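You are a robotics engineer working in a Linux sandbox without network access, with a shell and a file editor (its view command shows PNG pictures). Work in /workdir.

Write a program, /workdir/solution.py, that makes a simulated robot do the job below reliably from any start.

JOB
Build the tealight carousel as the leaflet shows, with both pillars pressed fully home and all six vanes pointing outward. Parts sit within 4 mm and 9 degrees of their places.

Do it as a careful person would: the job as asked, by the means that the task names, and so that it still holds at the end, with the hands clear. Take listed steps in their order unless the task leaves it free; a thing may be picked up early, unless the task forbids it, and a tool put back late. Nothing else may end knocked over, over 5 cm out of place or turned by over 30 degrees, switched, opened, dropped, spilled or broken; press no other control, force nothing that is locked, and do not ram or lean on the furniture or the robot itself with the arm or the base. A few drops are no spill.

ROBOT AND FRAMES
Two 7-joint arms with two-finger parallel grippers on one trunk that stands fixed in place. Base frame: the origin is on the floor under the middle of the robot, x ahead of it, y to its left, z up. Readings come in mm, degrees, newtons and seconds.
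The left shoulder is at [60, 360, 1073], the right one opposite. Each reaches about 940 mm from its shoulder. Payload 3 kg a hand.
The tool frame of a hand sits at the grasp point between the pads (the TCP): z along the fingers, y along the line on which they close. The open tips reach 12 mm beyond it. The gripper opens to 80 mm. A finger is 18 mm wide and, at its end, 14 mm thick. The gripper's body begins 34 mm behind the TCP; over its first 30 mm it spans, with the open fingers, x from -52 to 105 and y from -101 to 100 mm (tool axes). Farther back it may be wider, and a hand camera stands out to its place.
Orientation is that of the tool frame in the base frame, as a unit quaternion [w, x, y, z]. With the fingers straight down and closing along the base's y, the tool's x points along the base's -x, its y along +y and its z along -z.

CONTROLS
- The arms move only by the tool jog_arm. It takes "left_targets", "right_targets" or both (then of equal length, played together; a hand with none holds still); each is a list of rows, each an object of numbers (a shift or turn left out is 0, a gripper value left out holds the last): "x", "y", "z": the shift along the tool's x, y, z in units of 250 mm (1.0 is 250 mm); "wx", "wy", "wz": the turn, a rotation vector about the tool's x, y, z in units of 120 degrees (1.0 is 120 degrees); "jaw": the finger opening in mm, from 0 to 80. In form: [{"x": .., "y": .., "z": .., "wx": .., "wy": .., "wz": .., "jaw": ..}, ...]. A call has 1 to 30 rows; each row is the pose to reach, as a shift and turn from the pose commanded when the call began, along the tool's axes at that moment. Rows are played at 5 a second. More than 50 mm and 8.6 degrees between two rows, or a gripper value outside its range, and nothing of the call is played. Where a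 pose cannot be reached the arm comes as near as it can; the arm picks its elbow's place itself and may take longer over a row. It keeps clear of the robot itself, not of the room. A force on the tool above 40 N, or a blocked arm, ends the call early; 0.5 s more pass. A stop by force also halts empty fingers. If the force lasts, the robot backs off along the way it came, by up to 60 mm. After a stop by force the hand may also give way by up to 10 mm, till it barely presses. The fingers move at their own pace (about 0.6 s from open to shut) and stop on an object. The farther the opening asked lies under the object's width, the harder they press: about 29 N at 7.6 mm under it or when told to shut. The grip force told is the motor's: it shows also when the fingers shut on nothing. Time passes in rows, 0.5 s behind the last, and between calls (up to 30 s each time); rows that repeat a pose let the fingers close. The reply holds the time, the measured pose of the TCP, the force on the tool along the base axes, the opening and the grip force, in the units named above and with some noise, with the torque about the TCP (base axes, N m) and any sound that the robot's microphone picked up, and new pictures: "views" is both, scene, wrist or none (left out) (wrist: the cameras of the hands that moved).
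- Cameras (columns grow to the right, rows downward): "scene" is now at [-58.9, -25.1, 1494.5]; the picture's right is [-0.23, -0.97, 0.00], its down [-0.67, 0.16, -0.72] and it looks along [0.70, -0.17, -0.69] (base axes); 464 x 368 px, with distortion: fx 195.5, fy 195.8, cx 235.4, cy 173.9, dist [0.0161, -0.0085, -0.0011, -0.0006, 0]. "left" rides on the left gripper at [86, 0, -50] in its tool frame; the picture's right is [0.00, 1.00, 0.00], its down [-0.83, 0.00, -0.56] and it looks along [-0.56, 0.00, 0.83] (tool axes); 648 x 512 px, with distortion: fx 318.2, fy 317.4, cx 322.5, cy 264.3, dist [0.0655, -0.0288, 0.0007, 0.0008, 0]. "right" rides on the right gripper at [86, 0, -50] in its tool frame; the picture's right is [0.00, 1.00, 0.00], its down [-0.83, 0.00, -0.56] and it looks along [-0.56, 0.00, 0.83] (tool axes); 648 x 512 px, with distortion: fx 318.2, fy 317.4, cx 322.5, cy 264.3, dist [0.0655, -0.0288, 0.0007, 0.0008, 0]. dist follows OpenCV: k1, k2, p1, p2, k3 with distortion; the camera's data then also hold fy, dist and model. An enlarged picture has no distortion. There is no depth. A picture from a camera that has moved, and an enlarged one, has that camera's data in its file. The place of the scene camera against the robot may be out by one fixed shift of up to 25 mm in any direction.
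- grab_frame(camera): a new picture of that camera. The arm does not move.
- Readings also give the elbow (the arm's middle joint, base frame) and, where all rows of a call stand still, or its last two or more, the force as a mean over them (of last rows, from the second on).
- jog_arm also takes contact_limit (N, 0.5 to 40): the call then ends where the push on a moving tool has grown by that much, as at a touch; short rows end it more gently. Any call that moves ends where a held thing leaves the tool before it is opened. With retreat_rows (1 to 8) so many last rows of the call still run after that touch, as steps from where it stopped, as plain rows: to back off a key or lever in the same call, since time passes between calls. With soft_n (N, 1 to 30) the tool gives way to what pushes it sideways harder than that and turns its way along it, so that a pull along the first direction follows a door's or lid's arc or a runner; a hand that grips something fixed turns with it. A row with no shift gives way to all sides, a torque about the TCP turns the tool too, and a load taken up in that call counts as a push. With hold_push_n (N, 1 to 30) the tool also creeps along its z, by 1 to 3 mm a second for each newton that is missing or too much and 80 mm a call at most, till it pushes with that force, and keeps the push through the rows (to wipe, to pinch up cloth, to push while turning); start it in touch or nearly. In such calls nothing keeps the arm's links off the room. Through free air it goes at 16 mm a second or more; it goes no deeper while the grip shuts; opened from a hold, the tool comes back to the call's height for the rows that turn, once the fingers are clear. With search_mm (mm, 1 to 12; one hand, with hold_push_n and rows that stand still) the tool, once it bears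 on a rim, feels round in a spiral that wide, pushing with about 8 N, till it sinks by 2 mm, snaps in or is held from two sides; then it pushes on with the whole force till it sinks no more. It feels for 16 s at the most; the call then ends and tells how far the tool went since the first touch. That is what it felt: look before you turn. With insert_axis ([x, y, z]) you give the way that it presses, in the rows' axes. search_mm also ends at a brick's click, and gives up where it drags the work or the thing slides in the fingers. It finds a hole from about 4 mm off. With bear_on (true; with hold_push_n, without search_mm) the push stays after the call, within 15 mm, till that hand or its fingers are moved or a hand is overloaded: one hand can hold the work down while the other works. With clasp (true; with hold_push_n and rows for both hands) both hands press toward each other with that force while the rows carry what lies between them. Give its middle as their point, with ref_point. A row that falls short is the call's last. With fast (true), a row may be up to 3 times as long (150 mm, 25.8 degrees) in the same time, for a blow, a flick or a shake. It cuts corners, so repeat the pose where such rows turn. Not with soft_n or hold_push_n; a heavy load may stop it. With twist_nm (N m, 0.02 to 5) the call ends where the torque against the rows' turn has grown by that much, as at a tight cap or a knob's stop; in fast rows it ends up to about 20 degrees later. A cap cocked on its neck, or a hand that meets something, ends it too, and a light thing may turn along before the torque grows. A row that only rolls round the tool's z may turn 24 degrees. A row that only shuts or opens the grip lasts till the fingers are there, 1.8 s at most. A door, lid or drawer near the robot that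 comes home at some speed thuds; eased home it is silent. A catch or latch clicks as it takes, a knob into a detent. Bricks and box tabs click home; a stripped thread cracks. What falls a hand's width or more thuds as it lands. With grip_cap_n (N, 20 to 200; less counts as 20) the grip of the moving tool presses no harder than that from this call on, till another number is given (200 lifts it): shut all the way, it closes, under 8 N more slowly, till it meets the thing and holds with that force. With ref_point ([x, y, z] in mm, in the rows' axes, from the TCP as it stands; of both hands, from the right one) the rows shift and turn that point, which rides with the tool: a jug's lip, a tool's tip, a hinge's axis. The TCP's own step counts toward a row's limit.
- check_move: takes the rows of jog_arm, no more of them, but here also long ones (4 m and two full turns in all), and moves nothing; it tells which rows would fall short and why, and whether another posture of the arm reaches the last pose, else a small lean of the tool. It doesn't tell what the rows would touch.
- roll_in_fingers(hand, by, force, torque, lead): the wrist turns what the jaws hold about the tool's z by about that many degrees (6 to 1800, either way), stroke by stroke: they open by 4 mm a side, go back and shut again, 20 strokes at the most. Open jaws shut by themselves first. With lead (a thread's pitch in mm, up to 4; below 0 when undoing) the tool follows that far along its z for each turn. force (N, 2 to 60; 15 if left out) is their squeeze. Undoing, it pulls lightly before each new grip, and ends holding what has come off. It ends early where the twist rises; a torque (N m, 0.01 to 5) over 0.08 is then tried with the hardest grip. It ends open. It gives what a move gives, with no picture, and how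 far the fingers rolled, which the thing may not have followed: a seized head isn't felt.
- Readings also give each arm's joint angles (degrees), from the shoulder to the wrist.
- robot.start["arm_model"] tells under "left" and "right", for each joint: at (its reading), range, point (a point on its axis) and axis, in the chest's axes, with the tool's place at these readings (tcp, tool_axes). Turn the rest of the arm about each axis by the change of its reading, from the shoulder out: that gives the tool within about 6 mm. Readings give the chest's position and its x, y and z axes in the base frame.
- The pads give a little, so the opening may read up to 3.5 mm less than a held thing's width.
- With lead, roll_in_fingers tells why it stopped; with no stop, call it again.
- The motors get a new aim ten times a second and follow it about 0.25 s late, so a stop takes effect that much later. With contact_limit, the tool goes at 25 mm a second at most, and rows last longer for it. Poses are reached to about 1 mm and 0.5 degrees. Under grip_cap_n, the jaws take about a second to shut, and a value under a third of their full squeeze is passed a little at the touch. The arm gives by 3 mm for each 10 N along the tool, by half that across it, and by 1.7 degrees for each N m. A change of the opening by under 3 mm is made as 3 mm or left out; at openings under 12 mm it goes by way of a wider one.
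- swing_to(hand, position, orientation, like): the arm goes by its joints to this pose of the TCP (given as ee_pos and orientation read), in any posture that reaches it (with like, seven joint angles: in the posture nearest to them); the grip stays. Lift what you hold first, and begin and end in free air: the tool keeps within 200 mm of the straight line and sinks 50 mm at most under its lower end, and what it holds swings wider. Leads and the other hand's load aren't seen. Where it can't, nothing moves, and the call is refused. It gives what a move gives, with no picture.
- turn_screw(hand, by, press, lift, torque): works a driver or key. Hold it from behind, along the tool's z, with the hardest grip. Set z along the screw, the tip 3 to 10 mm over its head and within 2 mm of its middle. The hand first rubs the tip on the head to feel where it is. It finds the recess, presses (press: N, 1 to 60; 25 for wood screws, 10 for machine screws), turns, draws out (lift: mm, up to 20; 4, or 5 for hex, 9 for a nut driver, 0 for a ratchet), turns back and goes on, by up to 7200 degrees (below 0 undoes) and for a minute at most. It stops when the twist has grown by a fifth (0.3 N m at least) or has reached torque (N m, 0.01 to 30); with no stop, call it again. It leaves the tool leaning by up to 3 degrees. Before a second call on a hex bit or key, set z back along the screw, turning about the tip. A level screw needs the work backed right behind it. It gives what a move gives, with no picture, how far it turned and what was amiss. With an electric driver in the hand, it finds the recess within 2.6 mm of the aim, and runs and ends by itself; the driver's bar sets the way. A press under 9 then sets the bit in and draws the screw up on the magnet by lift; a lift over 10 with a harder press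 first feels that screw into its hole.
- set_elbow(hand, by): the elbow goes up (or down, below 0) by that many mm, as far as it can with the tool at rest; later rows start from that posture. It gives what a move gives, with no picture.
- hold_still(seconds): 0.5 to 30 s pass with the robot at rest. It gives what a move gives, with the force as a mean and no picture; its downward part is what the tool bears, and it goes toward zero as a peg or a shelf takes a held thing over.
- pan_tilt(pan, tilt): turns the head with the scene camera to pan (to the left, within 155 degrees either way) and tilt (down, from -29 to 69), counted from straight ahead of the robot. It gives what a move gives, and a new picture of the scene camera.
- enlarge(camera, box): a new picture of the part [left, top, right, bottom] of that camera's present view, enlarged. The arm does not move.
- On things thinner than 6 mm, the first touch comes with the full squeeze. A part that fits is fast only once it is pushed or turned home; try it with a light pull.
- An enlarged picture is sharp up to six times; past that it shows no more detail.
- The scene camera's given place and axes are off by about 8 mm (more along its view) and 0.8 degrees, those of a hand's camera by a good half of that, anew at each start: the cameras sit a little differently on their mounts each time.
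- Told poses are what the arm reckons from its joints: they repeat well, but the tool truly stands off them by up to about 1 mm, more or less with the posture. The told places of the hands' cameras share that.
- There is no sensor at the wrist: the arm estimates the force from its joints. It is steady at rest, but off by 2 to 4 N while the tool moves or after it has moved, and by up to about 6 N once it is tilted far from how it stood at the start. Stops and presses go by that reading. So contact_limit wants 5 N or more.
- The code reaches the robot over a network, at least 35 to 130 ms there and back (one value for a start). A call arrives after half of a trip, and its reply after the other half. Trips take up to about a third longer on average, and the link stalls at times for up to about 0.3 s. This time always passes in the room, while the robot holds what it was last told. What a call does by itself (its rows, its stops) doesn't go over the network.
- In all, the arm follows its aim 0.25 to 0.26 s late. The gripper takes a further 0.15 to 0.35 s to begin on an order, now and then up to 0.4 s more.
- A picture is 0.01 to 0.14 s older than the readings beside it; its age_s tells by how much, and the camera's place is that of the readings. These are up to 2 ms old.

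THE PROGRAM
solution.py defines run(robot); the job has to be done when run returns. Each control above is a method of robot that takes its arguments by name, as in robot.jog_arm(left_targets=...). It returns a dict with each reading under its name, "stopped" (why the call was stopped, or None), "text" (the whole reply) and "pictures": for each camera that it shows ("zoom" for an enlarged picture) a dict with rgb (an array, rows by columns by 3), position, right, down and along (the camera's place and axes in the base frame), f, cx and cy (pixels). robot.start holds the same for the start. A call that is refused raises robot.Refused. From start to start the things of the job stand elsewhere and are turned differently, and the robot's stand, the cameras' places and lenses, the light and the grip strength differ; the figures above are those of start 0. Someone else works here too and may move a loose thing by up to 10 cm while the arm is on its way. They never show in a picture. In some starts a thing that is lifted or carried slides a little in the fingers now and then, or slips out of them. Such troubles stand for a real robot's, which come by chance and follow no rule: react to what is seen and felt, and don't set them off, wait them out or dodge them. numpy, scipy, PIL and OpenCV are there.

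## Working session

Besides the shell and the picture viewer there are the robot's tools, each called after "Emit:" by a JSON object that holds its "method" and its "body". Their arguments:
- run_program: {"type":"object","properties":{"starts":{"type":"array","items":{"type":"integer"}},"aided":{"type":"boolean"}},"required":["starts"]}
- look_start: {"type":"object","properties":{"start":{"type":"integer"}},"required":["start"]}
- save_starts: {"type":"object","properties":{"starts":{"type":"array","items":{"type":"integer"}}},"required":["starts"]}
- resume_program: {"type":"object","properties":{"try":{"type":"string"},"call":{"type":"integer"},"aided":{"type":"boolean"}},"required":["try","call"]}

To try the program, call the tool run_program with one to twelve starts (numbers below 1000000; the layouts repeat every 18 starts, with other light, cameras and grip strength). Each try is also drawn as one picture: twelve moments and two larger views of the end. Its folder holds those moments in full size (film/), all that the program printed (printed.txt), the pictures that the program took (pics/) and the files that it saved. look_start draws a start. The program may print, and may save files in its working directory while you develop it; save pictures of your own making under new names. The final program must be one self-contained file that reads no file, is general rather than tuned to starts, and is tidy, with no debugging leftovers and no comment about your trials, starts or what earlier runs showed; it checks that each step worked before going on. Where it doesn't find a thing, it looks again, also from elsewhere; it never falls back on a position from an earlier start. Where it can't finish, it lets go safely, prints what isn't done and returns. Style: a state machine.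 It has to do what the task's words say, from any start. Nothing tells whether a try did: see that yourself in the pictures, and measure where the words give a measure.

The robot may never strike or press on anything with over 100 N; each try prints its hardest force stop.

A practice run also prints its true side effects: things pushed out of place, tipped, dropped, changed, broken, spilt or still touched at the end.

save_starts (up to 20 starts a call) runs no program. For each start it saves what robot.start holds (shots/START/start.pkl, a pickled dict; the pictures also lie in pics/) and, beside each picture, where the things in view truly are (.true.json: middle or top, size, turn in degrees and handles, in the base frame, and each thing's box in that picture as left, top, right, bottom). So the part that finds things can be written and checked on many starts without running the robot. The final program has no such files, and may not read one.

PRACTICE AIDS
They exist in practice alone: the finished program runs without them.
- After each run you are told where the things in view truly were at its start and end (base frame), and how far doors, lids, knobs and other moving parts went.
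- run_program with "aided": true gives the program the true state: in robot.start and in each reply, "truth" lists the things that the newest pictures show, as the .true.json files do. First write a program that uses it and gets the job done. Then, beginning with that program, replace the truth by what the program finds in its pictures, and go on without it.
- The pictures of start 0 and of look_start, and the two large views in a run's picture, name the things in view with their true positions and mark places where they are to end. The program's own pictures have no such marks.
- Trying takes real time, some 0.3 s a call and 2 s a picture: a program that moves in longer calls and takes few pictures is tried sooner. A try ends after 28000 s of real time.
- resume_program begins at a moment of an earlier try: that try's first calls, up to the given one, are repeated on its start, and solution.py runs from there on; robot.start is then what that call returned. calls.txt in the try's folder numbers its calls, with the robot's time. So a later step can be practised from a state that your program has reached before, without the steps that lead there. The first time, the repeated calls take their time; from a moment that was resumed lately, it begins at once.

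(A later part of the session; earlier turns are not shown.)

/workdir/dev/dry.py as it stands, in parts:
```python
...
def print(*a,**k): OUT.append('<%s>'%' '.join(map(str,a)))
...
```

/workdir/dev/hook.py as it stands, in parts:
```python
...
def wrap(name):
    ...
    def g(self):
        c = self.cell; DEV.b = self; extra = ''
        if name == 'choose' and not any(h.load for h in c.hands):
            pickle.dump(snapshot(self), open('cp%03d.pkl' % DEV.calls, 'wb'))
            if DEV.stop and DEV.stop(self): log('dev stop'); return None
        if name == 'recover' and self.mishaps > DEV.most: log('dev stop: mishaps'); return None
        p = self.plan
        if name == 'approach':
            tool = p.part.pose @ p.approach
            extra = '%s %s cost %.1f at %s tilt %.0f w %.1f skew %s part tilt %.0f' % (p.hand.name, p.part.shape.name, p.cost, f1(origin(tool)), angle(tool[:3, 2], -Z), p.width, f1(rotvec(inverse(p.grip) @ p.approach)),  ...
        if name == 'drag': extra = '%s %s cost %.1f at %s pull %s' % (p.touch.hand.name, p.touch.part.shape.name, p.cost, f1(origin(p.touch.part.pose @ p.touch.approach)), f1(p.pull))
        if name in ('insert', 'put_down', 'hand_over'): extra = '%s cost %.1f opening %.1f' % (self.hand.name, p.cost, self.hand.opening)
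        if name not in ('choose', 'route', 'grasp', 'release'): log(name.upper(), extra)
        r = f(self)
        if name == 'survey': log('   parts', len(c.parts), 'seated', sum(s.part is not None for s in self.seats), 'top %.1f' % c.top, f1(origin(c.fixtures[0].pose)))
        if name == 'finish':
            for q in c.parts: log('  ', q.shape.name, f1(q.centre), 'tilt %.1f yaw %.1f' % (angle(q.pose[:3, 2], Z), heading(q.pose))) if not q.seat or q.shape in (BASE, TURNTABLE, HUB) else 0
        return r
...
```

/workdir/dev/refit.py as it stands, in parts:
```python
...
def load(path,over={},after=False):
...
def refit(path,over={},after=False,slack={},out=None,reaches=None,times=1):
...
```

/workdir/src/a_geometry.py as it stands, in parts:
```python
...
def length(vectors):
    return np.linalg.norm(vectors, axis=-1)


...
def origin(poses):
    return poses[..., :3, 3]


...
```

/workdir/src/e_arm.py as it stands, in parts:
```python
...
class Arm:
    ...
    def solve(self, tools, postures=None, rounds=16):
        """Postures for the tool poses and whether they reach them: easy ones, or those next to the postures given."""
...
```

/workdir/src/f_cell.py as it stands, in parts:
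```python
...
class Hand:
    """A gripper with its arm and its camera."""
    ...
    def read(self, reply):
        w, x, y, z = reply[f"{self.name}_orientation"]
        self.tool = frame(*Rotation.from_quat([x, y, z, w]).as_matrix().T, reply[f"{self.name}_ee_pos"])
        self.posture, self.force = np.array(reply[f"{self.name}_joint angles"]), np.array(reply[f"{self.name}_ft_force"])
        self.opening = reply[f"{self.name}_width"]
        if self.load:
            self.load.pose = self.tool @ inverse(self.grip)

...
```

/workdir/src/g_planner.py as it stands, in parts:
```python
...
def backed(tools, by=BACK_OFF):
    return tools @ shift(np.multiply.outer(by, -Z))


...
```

Emit:
{"method": "run_program", "body": {"starts": [0,11]}}

```text
start 0: the program ran to its end; ended at 1392 s after 846 calls; force stops 0; side effects: none; picture: runs/020_start0/film.png
truly, at the start (base frame, mm): carousel base middle [802.0, -254.0, 755.0], turned -94.0 degrees; scented tealight middle [701.0, 109.0, 748.0], turned 33.0 degrees; scented tealight middle [748.0, 41.0, 748.0], turned 115.0 degrees; scented tealight middle [675.0, -94.0, 748.0], turned 69.0 degrees; scented tealight middle [593.0, -102.0, 748.0], turned 77.0 degrees; finial middle [647.0, -279.0, 753.0], turned 134.0 degrees; fir tree middle [688.0, 31.0, 772.0], turned -124.0 degrees; finial middle [659.0, -461.0, 753.0], turned 107.0 degrees; fir tree middle [854.0, 57.0, 772.0], turned 159.0 degrees; turntable middle [873.0, -137.0, 833.0], turned -87.0 degrees; cross beam middle [600.0, -245.0, 745.0], turned -90.0 degrees; rotor hub middle [615.0, 105.0, 760.0], turned -40.0 degrees; vane middle [648.0, -203.0, 750.0], turned 65.0 degrees; vane middle [724.0, -570.0, 750.0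], turned -18.0 degrees; vane middle [724.0, -454.0, 764.0], turned -90.0 degrees; vane middle [776.0, -454.0, 764.0], turned -90.0 degrees
truly, at the end (base frame, mm): carousel base middle [802.0, -254.0, 755.0], turned -94.0 degrees; scented tealight middle [866.0, -219.0, 772.0], turned 19.0 degrees; scented tealight middle [744.0, -210.0, 772.0], turned -55.0 degrees; scented tealight middle [859.0, -298.0, 772.0], turned 3.0 degrees; scented tealight middle [739.0, -290.0, 772.0], turned 44.0 degrees; finial middle [797.0, -326.0, 915.0], turned 161.0 degrees; fir tree middle [832.0, -255.0, 802.0], turned 38.0 degrees; finial middle [807.0, -182.0, 915.0], turned 117.0 degrees; fir tree middle [772.0, -253.0, 802.0], turned 4.0 degrees; turntable middle [802.0, -254.0, 849.0], turned 87.0 degrees; cross beam middle [802.0, -253.0, 897.0], turned 86.0 degrees; rotor hub middle [802.0, -254.0, 958.0], turned -94.0 degrees; vane middle [806.0, -188.0, 954.0], turned 86.0 degrees; vane middle [861.0, -225.0, 954.0], turned 26.0 degrees; vane middle [743.0, -282.0, 954.0], turned -154.0 degrees; vane middle [856.0, -290.0, 954.0], turned -34.0 degrees
0.3 -0.2]
759 1248s    slide right off [2.5 -0.7 -0.5 0.0 0.2 -0.2] F [2.1 0.8 0.3] [1.3 0.1 1.1]
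761 1249s    m120 vane 1.00 [0.1 -0.0 -0.1 -0.1 0.1 0.0] drift 
761 1249s HAND_OVER right cost 10.0 opening 12.3
763 1253s    REFUSED swing_to it found no way there; nothing moved {'position': [666.65, -7.71, 1052.54], 'orientation': [-0.37, 0.69, 0.56, 0.27], 'like': [15.97, 22.96, 5.17, 99.36, 62.57, 57.92, 85.94]} [('left', '[19.1 39.1 2.6 64.5 -1.9 76.2 -80.7]'), ('right', '[-20.1 35.9 13.1 67.7 -3.1 76.0 -83.2]')]
772 1269s    m121 vane 0.98 [0.1 -0.7 0.3 0.5 -0.0 0.2] drift [-0.4 0.3 0.2]
773 1273s    slide left off [0.4 -0.7 -0.4 -0.0 -0.5 -0.2] F [-2.1 2.6 -3.6] [-2.7 4.5 -1.7]
778 1279s    m122 vane 0.97 [0.1 -0.3 -0.0 0.2 0.6 0.1] drift 
780 1285s HAND_OVER left cost 5.5 opening 1.6
781 1287s    REFUSED swing_to it found no way there; nothing moved {'position': [636.33, -3.28, 896.87], 'orientation': [0.42, 0.82, 0.19, -0.35], 'like': [9.75, 45.78, 10.31, 87.88, 59.99, 75.74, -167.97]} [('left', '[13.1 30.7 5.3 103.4 64.9 49.7 88.4]'), ('right', '[-7.4 -9.6 -2.0 131.2 -0.5 58.5 -9.1]')]
782 1290s    REFUSED swing_to it found no way there; nothing moved {'position': [636.33, -3.28, 896.87], 'orientation': [0.42, 0.82, 0.19, -0.35], 'like': [9.75, 45.78, 10.31, 87.88, 59.99, 75.74, -167.97]} [('left', '[7.7 34.9 12.1 99.5 60.4 54.4 26.1]'), ('right', '[-7.4 -9.6 -2.0 131.2 -0.5 58.5 -9.1]')]
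789 1302s    m123 vane 0.97 [-0.6 0.2 0.7 -0.0 -0.3 0.1] drift [0.2 0.0 0.3]
795 1312s    m124 vane 0.99 [-0.1 0.3 -0.3 -0.1 0.3 0.1] drift 
796 1317s INSERT right cost 0.5 opening 6.2
804 1331s    m125 hub 0.80 [0.2 -0.1 -0.0 -0.3 -0.0 0.7] | vane 0.99 [-0.3 -0.1 0.6 -0.0 -0.3 -0.0] misfit [0.7 37.5 0.6] drift [0.4 -0.0 0.7]
808 1334s    m126 hub 0.86 [0.0 0.2 -0.1 0.0 0.0 -0.0] | vane 0.97 [0.1 -0.0 -0.0 -0.1 -0.0 0.0] misfit [0.9 17.1 0.3] drift [0.2 0.1 0.6]
809 1338s    slide right off [0.8 0.7 0.1 -0.0 -0.3 -0.1] F [2.3 0.7 0.0] [2.3 -0.3 4.0]
814 1344s    m127 hub 0.80 [-0.3 -0.5 0.1 1.2 -0.1 -1.4] | vane 0.97 [0.1 0.2 0.0 -0.0 -0.1 -0.0] misfit [0.7 0.2 3.9] drift [-0.1 0.2 0.8]
814 1344s SURVEY 
841 1382s    confirm: gone [] moved []
841 1382s    parts 20 seated 20 top 739.3 [794.0 -25.6 739.3]
841 1382s FINISH 
The carousel is built.
843 1392s    base [800.7 -254.3 754.6] tilt 0.6 yaw -93.9
843 1392s    turntable [801.1 -254.1 848.3] tilt 0.2 yaw 177.0
843 1392s    hub [801.5 -253.5 957.8] tilt 0.8 yaw 24.7
843 1392s end; real 851 s, cpu 220 s, mishaps 2

start 11: the program ran to its end; ended at 1412 s after 909 calls; force stops 1, the hardest at 40 N; side effects: none; picture: runs/020_start11/film.png
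truly, at the start (base frame, mm): carousel base middle [800.0, -245.0, 755.0], turned -90.0 degrees; scented tealight middle [656.0, -325.0, 748.0], turned 38.0 degrees; scented tealight middle [573.0, -52.0, 748.0], turned -157.0 degrees; scented tealight middle [881.0, 82.0, 748.0], turned 137.0 degrees; scented tealight middle [658.0, -172.0, 748.0], turned -80.0 degrees; finial middle [555.0, -321.0, 753.0], turned 18.0 degrees; fir tree middle [642.0, 74.0, 772.0], turned -165.0 degrees; finial middle [810.0, -378.0, 753.0], turned 3.0 degrees; fir tree middle [638.0, -54.0, 772.0], turned 97.0 degrees; turntable middle [865.0, -25.0, 848.0], turned -90.0 degrees; cross beam middle [600.0, -245.0, 745.0], turned -90.0 degrees; rotor hub middle [709.0, -97.0, 760.0], turned -179.0 degrees; vane middle [602.0, -505.0, 750.0], turned -108.0 degrees; vane middle [756.0, -579.0, 750.0], turned 3.0 degrees; vane middle [724.0, -453.0, 764.0], turned -90.0 degrees; vane middle [776.0, -453.0, 764.0], turned -90.0 degrees
truly, at the end (base frame, mm): carousel base middle [800.0, -245.0, 755.0], turned -90.0 degrees; scented tealight middle [862.0, -205.0, 772.0], turned 138.0 degrees; scented tealight middle [739.0, -206.0, 772.0], turned -157.0 degrees; scented tealight middle [862.0, -285.0, 772.0], turned -121.0 degrees; scented tealight middle [739.0, -285.0, 772.0], turned -88.0 degrees; finial middle [801.0, -316.0, 915.0], turned 35.0 degrees; fir tree middle [830.0, -244.0, 802.0], turned 30.0 degrees; finial middle [801.0, -172.0, 915.0], turned 4.0 degrees; fir tree middle [771.0, -246.0, 802.0], turned 14.0 degrees; turntable middle [800.0, -245.0, 849.0], turned 92.0 degrees; cross beam middle [801.0, -244.0, 897.0], turned -90.0 degrees; rotor hub middle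 [801.0, -244.0, 958.0], turned 151.0 degrees; vane middle [799.0, -179.0, 954.0], turned 91.0 degrees; vane middle [802.0, -309.0, 954.0], turned -89.0 degrees; vane middle [858.0, -275.0, 954.0], turned -29.0 degrees; vane middle [745.0, -278.0, 954.0], turned -149.0 degrees
ed []
811 1219s    search vane colour 0.83 edges 0.59 doubt 0.00 [724.2 -558.9 756.9] tilt 151
811 1219s    parts 20 seated 19 top 740.1 [794.7 -25.3 740.1]
811 1219s APPROACH right vane cost 13.7 at [734.4 -560.7 757.2] tilt 28 w 6.5 skew [9.9 -0.0 35.0] part tilt 151
815 1247s    m128 vane 0.53 [-0.1 -0.4 0.0 0.0 0.0 1.9] drift 
815 1247s APPROACH right vane cost 15.2 at [737.5 -562.3 756.7] tilt 30 w 6.5 skew [-18.0 -0.0 -35.0] part tilt 141
822 1272s    m129 vane 0.52 [-0.2 -0.0 0.0 -0.0 -0.1 0.1] drift 
823 1275s    STOP jog_arm stopped in row 9 (right hand): contact
823 1275s    slide right off [6.3 5.7 15.6 0.5 -1.4 0.8] F [-3.8 1.4 2.8] [-2.1 1.8 4.5]
While in state 'grasp': the right hand was held up: stopped in row 9 (right hand): the force on the tool changed by as much as was asked; the commanded pose now lies on the row's line, as far along as the tool got.
823 1275s RECOVER 
825 1279s    slide right off [-4.4 -3.3 -6.5 0.1 0.1 -0.3] F [-2.3 1.8 4.3] [-2.0 2.9 3.7]
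825 1279s SURVEY 
853 1317s    confirm: gone [('vane', '[721.8 -560.8 757.3]')] moved []
853 1317s    search vane colour 0.80 edges 0.86 doubt 0.00 [721.1 -583.5 752.7] tilt 29
853 1317s    parts 20 seated 19 top 740.1 [794.7 -25.3 740.1]
853 1317s APPROACH right vane cost 4.7 at [735.2 -574.9 764.6] tilt 32 w 6.5 skew [-3.3 -0.0 -17.5] part tilt 29
859 1333s    m130 vane 0.96 [0.2 -0.7 0.7 -0.8 -0.8 1.0] drift 
860 1336s    slide right off [0.6 0.4 0.8 0.0 -0.0 -0.1] F [-3.3 0.6 4.1] [-1.9 3.6 5.1]
864 1341s    m131 vane 0.56 [-2.3 -0.2 -0.5 -0.1 7.1 1.9] drift 
864 1341s INSERT right cost 0.2 opening 6.1
870 1350s    m132 hub 0.83 [0.5 -0.1 0.2 -0.4 0.1 0.1] | vane 0.78 [0.6 -0.2 -0.4 -0.1 5.0 -1.5] misfit [0.4 37.6 5.0] drift [-0.0 0.1 0.9]
874 1354s    m133 hub 0.85 [0.0 0.1 0.1 -0.2 0.3 -0.4] | vane 0.95 [0.0 0.2 -0.1 -0.0 0.0 -0.3] misfit [1.1 16.3 0.4] drift [0.2 0.1 0.9]
875 1357s    slide right off [0.2 -0.5 0.9 0.2 -0.2 0.3] F [-2.0 0.8 2.5] [-1.9 2.3 1.6]
880 1362s    m134 hub 0.89 [-0.8 -0.0 0.2 1.9 -0.4 0.2] | vane 0.96 [-1.0 -0.3 -0.4 4.9 0.1 0.3] misfit [0.2 0.3 3.2] drift [0.2 0.3 0.9]
880 1362s SURVEY 
907 1402s    confirm: gone [] moved []
907 1402s    parts 20 seated 20 top 740.1 [794.7 -25.3 740.1]
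907 1402s FINISH 
The carousel is built.
909 1412s    base [799.8 -245.4 755.3] tilt 0.6 yaw -89.7
909 1412s    turntable [800.5 -245.3 849.1] tilt 0.3 yaw -178.4
909 1412s    hub [800.7 -244.7 958.5] tilt 1.0 yaw -148.9
909 1412s end; real 841 s, cpu 199 s, mishaps 4
```

```bash
cd /workdir && cat > dev/lg.py <<'E'
"""lg.py RUN [a b]: anomalies, or the lines of calls a..b"""
import sys,re,glob
for d in sorted(glob.glob('/workdir/runs/'+sys.argv[1]+'*')):
    L=open(d+'/printed.txt').read().split('\n'); print('==',d[14:]); n=0; cur=''
    for l in L:
        m=re.match(r' *(\d+) +\d+s (.*)',l)
        if m: n=int(m[1])
        s=re.sub(r' *(\d+) +\d+s +',r'\1 ',l,1).replace('-0.0','0').replace(' 0.0',' 0').replace('[0.0','[0')
        if len(sys.argv)>2:
            if int(sys.argv[2])<=n<=int(sys.argv[3]): print(s[:230])
            continue
        if m and m[2].startswith('APPROACH'): cur=m[2].split()[2]
        sup=[float(x) for x in re.findall(r'[a-z]{3,4} (\d\.\d\d) \[',l)]
        if l.startswith('While') or 'Not in' in l or 'built' in l or 'Error' in l or 'end;' in l or 'dev stop' in l or 'DRAG' in l: print(n,s[:130])
        elif 'STOP' in l and 'contact' not in l: print(cur,s[:130])
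        elif 'STOP' in l and cur!='pillar': print(cur,s.replace('jog_arm stopped ','')[:70])
        elif sup and min(sup)<0.55: print(s[:170])
        elif 'confirm' in l and 'gone [] moved []' not in l: print(s[:250])
E
python3 dev/lg.py 020
```

```text
== 020_start0
12 search racks colour 0.54 edges 0.51 doubt 00 [799.5 -25.4 739.0] tilt 0
tree 185 STOP in row 11 (left hand): contact
vane 478 STOP in row 13 (right hand): contact
478 While in state 'grasp': the right hand was held up: stopped in row 13 (right hand): the force on the tool changed by as much as wa
706 While in state 'grasp': the right hand was held up: None.
736 736 DRAG right vane cost 13.8 at [896.6 -512.7 763.4] pull [-59.2 6.3 0]
748 m117 vane 0.51 [0 0.3 0 -0.4 0.3 2.4] drift 
841 The carousel is built.
843 843 end; real 851 s, cpu 220 s, mishaps 2
== 020_start11
12 search racks colour 0.44 edges 0.64 doubt 00 [802.4 -25.5 740.1] tilt 0
tealight 105 STOP in row 6 (right hand): contact
110 110 DRAG left tealight cost 10.8 at [878.4 71.7 769.7] pull [-83.6 8.1 0]
tree 261 STOP in row 6 (right hand): contact
tree 270 STOP in row 6 (right hand): contact
tree 279 STOP in row 5 (right hand): contact
tree 284 STOP in row 6 (right hand): contact
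285 While in state 'insert': the tree won't go in.
312 confirm: gone [] moved [('tealight', '[-1.9 -0.5 -0.7 -0.3 0.9 2.7]'), ('tealight', '[-1.6 0.2 -1.5 0.9 0.6 -6.0]')]
731 731 DRAG right vane cost 12.9 at [715.0 -576.6 761.2] pull [8.6 49.5 0]
vane 739 STOP jog_arm stopped in row 13 (right hand): the force on the tool passed its limit at 40 N (the readings are from after th
743 m125 vane 04 [0 -0.1 0 0 0 -0.3] drift 
743 While in state 'drag': the vane is not where it was.
771 confirm: gone [('vane', '[721.7 -534.5 744.8]')] moved []
771 search vane colour 0.80 edges 0.89 doubt 00 [721.2 -574.0 744.4] tilt 84
771 771 DRAG right vane cost 13.0 at [724.7 -566.8 760.7] pull [-17.9 37.2 0]
783 m127 vane 0.14 [0 -1.7 0.1 0.1 -0.3 1.3] drift 
783 While in state 'drag': the vane is not where it was.
811 confirm: gone [('vane', '[705.8 -545.1 744.7]')] moved []
811 search vane colour 0.83 edges 0.59 doubt 00 [724.2 -558.9 756.9] tilt 151
815 m128 vane 0.53 [-0.1 -0.4 0 0 0 1.9] drift 
822 m129 vane 0.52 [-0.2 0 0 0 -0.1 0.1] drift 
vane 823 STOP in row 9 (right hand): contact
823 While in state 'grasp': the right hand was held up: stopped in row 9 (right hand): the force on the tool changed by as much as was
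853 confirm: gone [('vane', '[721.8 -560.8 757.3]')] moved []
853 search vane colour 0.80 edges 0.86 doubt 00 [721.1 -583.5 752.7] tilt 29
907 The carousel is built.
909 909 end; real 841 s, cpu 199 s, mishaps 4/workdir/dev/lg.py:8: DeprecationWarning: 'count' is passed as positional argument
  s=re.sub(r' *(\d+) +\d+s +',r'\1 ',l,1).replace('-0.0','0').replace(' 0.0',' 0').replace('[0.0','[0')
```

View /workdir/runs/020_start0/film.png

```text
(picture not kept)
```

```bash
cd /workdir && sed -i "s/,l,1).replace('-0.0','0').replace(' 0.0',' 0').replace('\[0.0','\[0')/,l,count=1); s=re.sub(r'-?\\\\b0\\\\.0\\\\b(?!\\\\d)','0',s)/" dev/lg.py && python3 dev/lg.py 020_start0 470 480; python3 dev/lg.py 020_start0 696 761; python3 dev/lg.py 020_start11 240 330;  python3 dev/lg.py 020_start11 110 125; python3 dev/lg.py 020_start11 731 783
```

```text
== 020_start0
472 m079 turn 0.75 [0 0 0 0 -0.1 0.1] | hub 0.93 [-0.4 0 -0.1 0 0.3 -0.5] misfit [0.1 0 0] drift [0.1 0.8 0.5]
472 APPROACH right vane cost 11.8 at [871.0 -565.9 759.4] tilt 18 w 1.8 skew [18.2 0 -1.1] part tilt 82
477 m080 vane 0.93 [1.2 -0.1 0.1 0.9 0.7 0.5] drift 
478 STOP jog_arm stopped in row 13 (right hand): contact
478 slide right off [-0.1 0.9 0.3 0.2 -0.1 -0.1] F [1.7 0.9 0.9] [0.8 -1.2 2.5]
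While in state 'grasp': the right hand was held up: stopped in row 13 (right hand): the force on the tool changed by as much as was asked; the commanded pose now lies on the row's line, as far along as the tool got.
478 RECOVER 
480 slide right off [-0.3 0.5 -1.7 0 0 0] F [1.9 0.7 4.6] [0.7 1.5 2.0]
480 SURVEY 
== 020_start0
700 m114 hub 0.91 [0 0.3 -0.1 -0.5 -1.0 -0.1] | vane 0.97 [-0.3 -0.2 0.5 0.6 -3.6 -0.5] misfit [0.2 0.4 2.8] drift [0.1 0.2 0]
700 APPROACH right vane cost 13.0 at [886.9 -517.0 756.9] tilt 18 w 12.8 skew [5.3 0 24.9] part tilt 82
705 m115 vane 0.94 [1.6 0.6 0.2 1.1 0.7 0.3] drift 
706 slide right off [-4.1 -0.9 6.9 -0.3 -0.1 0.2] F [1.0 -0.5 0.7] [1.5 0.6 1.1]
While in state 'grasp': the right hand was held up: None.
706 RECOVER 
708 slide right off [0.1 -0.9 0.5 0 0 0] F [1.7 1.1 1.4] [0.2 -0.7 -0.5]
708 SURVEY 
736 confirm: gone [] moved []
736 parts 20 seated 19 top 739.3 [794.0 -25.6 739.3]
736 DRAG right vane cost 13.8 at [896.6 -512.7 763.4] pull [-59.2 6.3 0]
741 m116 vane 0.99 [1.6 0.2 0.2 0.3 0.6 0.1] drift 
742 slide right off [-1.3 0.5 -0.3 0 0.4 0] F [0.9 0.2 1.6] [2.8 0.7 -0.3]
745 slide right off [-1.3 0.1 -3.4 0.2 0.5 -0.1] F [4.7 1.9 5.6] [0.4 1.4 2.0]
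748 m117 vane 0.51 [0 0.3 0 -0.4 0.3 2.4] drift 
748 APPROACH right vane cost 10.2 at [851.7 -518.6 754.3] tilt 4 w 12.8 skew [-7.9 0 6.3] part tilt 78
752 m118 vane 0.76 [0 0 0 0.1 0.3 0] drift 
752 APPROACH right vane cost 11.3 at [849.3 -511.6 753.5] tilt 5 w 12.8 skew [-10.5 0 2.8] part tilt 78
756 m119 vane 0.76 [0.2 -0.1 0 0.2 0.4 2.4] drift 
757 slide right off [-2.9 0.6 0 0 -0.1 0.1] F [0.7 0.4 -0.8] [3.0 0.3 -0.2]
759 slide right off [2.5 -0.7 -0.5 0 0.2 -0.2] F [2.1 0.8 0.3] [1.3 0.1 1.1]
761 m120 vane 1.00 [0.1 0 -0.1 -0.1 0.1 0] drift 
761 HAND_OVER right cost 10.0 opening 12.3
== 020_start11
245 m040 tree 0.93 [0.4 -0.6 0.9 -0.8 0 -0.6] drift 
246 slide right off [0.8 -0.6 0.4 0.2 0 0.4] F [-1.6 1.9 0.8] [-2.2 1.5 2.0]
250 m041 tree 0.89 [-0.1 0.1 0.5 -0.1 -0.4 0] drift 
250 INSERT right cost 0.9 opening 19.8
256 m042 turn 0.97 [0.3 0 0.1 -0.1 0.1 0.2] | tree 0.90 [-0.1 0 0.3 0 0.1 0] misfit [0.3 30.4 0.2] drift [0.2 0.1 0.2]
260 m043 turn 0.96 [0 0.1 -0.1 0 0.1 0.4] | tree 0.82 [-0.2 0 0.2 -0.1 -0.2 0.1] misfit [0.5 10.6 0.5] drift [0.2 0.1 0.1]
261 STOP jog_arm stopped in row 6 (right hand): contact
261 slide right off [0.7 0.6 6.8 0.2 -0.2 0.2] F [-2.0 2.4 0.6] [-4.7 1.9 1.7]
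265 m044 turn 0.96 [0.1 0.1 0.1 0 0.2 -0.1] | tree 0.82 [-0.1 0 0 -0.1 0.4 0.1] misfit [0.9 9.1 0.5] drift [0.3 0.1 0.2]
269 m045 turn 0.96 [-0.1 -0.1 0 0 0 -0.1] | tree 0.82 [0 0 0 -0.1 0.4 0] misfit [0.4 10.1 0.5] drift [0.2 0.1 0.2]
270 STOP jog_arm stopped in row 6 (right hand): contact
270 slide right off [0.1 -0.1 5.6 -0.4 0.1 -0.2] F [-5.6 0.4 -0.4] [-5.0 1.1 -0.7]
274 m046 turn 0.94 [0.1 -0.1 0 0.4 0.1 0.5] | tree 0.81 [-0.3 0 0 0 0.8 0] misfit [0.9 9.9 0.7] drift [0.3 0 0.3]
278 m047 turn 0.97 [-0.1 0.1 -0.2 0 0 0.1] | tree 0.81 [0 0 0 0 0.2 0] misfit [0.3 10.6 0.3] drift [0.2 0.1 0.2]
279 STOP jog_arm stopped in row 5 (right hand): contact
279 slide right off [-0.1 -0.2 5.9 0 0.3 0.1] F [-2.6 2.8 0.2] [-3.7 0.4 2.3]
283 m048 turn 0.96 [0.2 -0.1 0.2 -0.1 0.4 0.4] | tree 0.81 [-0.1 0 0 0 0.5 0] misfit [0.5 9.9 0.1] drift [0.3 0 0.3]
284 STOP jog_arm stopped in row 6 (right hand): contact
284 slide right off [-0.7 0 4.9 0 0 -0.2] F [-2.9 1.4 -0.3] [-4.4 1.1 -0.5]
285 slide right off [-0.1 0.8 0.6 0 0 -0.2] F [-4.4 1.1 -0.5] [-3.6 0.6 1.4]
While in state 'insert': the tree won't go in.
285 RECOVER 
285 SURVEY 
312 confirm: gone [] moved [('tealight', '[-1.9 -0.5 -0.7 -0.3 0.9 2.7]'), ('tealight', '[-1.6 0.2 -1.5 0.9 0.6 -6.0]')]
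312 parts 20 seated 7 top 740.1 [794.7 -25.3 740.1]
312 INSERT right cost 0.7 opening 19.8
318 m049 turn 0.97 [0.6 -0.3 0.3 -0.1 0.1 0.1] | tree 0.89 [-0.5 0 0.5 0 0.3 0] misfit [1.0 30.2 0.2] drift [0.1 -0.2 0.2]
319 slide right off [-0.2 1.1 0.3 -0.2 0.2 -0.1] F [-4.4 1.6 0.8] [-2.2 0.8 1.5]
322 m050 turn 0.95 [0 0.2 -0.1 0 0 0.1] | tree 0.84 [-0.1 0 0 0 -0.1 0] misfit [0.6 10.2 0] drift [0.1 0 0]
326 m051 turn 0.97 [0.2 -0.1 0 0 0 0] | tree 0.84 [0 0 0 0 0 0] misfit [0.4 10.2 0.1] drift [0.2 -0.1 0.1]
327 slide right off [0.3 0.2 0.8 0 0 0] F [-2.9 0.5 1.5] [-5.1 1.2 2.0]
== 020_start11
110 m016 base 0.77 [0.1 -0.3 0 0 0 -0.2] | teal 0.86 [0.4 0 -0.3 -0.2 -0.7 0] misfit [0.6 -0.7 0.7] drift [0 -0.1 0.4]
110 DRAG left tealight cost 10.8 at [878.4 71.7 769.7] pull [-83.6 8.1 0]
116 m017 teal 0.84 [0.2 0.7 1.1 0.7 -0.7 0.7] drift 
120 slide left off [-1.8 0.7 -3.7 0.1 0.5 0.1] F [2.5 -1.7 4.3] [0.4 -0.3 0.8]
121 slide left off [-0.1 -1.2 0.4 0 0 0] F [0.4 -0.3 0.8] [0.6 -0.8 -1.3]
123 m018 teal 0.88 [1.4 0.2 0.1 -0.1 0.1 0.7] drift 
123 APPROACH left tealight cost 4.2 at [798.6 90.3 761.7] tilt 0 w 38.0 skew [0 0 0] part tilt 0
== 020_start11
731 m123 hub 0.91 [-0.1 0.1 -0.2 -0.7 -1.3 -0.3] | vane 0.98 [-0.9 0.3 0.5 0.8 -3.6 0.1] misfit [0.3 0.4 2.8] drift [-0.3 -0.1 0.4]
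731 DRAG right vane cost 12.9 at [715.0 -576.6 761.2] pull [8.6 49.5 0]
736 m124 vane 0.97 [0.5 -0.9 0 0.6 -0.8 0.6] drift 
739 STOP jog_arm stopped in row 13 (right hand): the force on the tool passed its limit at 40 N (the readings are from after th
743 m125 vane 0.04 [0 -0.1 0 0 0 -0.3] drift 
While in state 'drag': the vane is not where it was.
743 RECOVER 
743 SURVEY 
771 confirm: gone [('vane', '[721.7 -534.5 744.8]')] moved []
771 search vane colour 0.80 edges 0.89 doubt 0.00 [721.2 -574.0 744.4] tilt 84
771 parts 20 seated 19 top 740.1 [794.7 -25.3 740.1]
771 DRAG right vane cost 13.0 at [724.7 -566.8 760.7] pull [-17.9 37.2 0]
776 m126 vane 0.97 [1.0 -0.8 0 0.8 -0.5 0.4] drift 
777 slide right off [-1.1 0 0 0.2 0.2 -0.3] F [-3.2 1.5 1.6] [-4.0 2.5 3.5]
783 m127 vane 0.14 [0 -1.7 0.1 0.1 -0.3 1.3] drift 
While in state 'drag': the vane is not where it was.
783 RECOVER 
783 SURVEY 
```

```bash
cd /workdir && sed -n '705,707p' runs/020_start0/calls.txt | cut -c1-300; cat > dev/t21.py <<'E'
exec(open('dev/refit.py').read())
cp=pickle.load(open('runs/020_start0/cp700.pkl','rb')); h=Hand('right',cp['start']); d=pickle.load(open('runs/020_start0/m115.pkl','rb')); tool=[t for n,t,o in d['hands'] if n=='right'][0]
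for by in (0,-40,-47,-55,-57):
    T=backed(tool,by)[None]; q,ok=h.arm.solve(T); local=np.einsum("ki,kij->kj", h.arm.points[0] - origin(T), T[:, :3, :3])
    print(by,origin(T),T[0,:3,2]*100,q,ok,np.hypot(length(local[:, :2]) - 88, local[:, 2] + 210))
print(h.arm.low,h.arm.high)
E
python3 dev/t21.py; python3 - <<'E'
import cv2,numpy as np
a=[cv2.imread('/workdir/runs/020_start11/m%03d.jpg'%i) for i in (45,50)]
cv2.imwrite('/workdir/pics/m.png',np.vstack(a))
E
```

```text
705 1105.0 s enlarge
706 1107.9 s jog_arm
707 1109.7 s jog_arm
0 [[ 871.9 -524.   809.2]] [ 27.3  13.2 -95.3] [[-14.4  67.5   2.5  53.9  12.4  45.6 -68.4]] [ True] [698.1]
-40 [[ 882.8 -518.7  771.1]] [ 27.3  13.2 -95.3] [[-13.7  77.8   2.5  40.4  11.5  48.5 -67. ]] [ True] [712.9]
-47 [[ 884.7 -517.8  764.4]] [ 27.3  13.2 -95.3] [[-13.5  80.8   2.6  36.1  11.1  50.  -66.6]] [ True] [715.7]
-55 [[ 886.9 -516.7  756.8]] [ 27.3  13.2 -95.3] [[-13.3  85.5   2.6  28.5  10.7  52.6 -65.9]] [ True] [719.]
-57 [[ 887.4 -516.5  754.9]] [ 27.3  13.2 -95.3] [[-13.3  86.4   2.8  27.2  10.4  53.  -65.7]] [False] [719.8]
[-158.  -93. -158.   12. -158.  -27. -203.] [158.  93. 158. 168. 158. 173. 113.]
```

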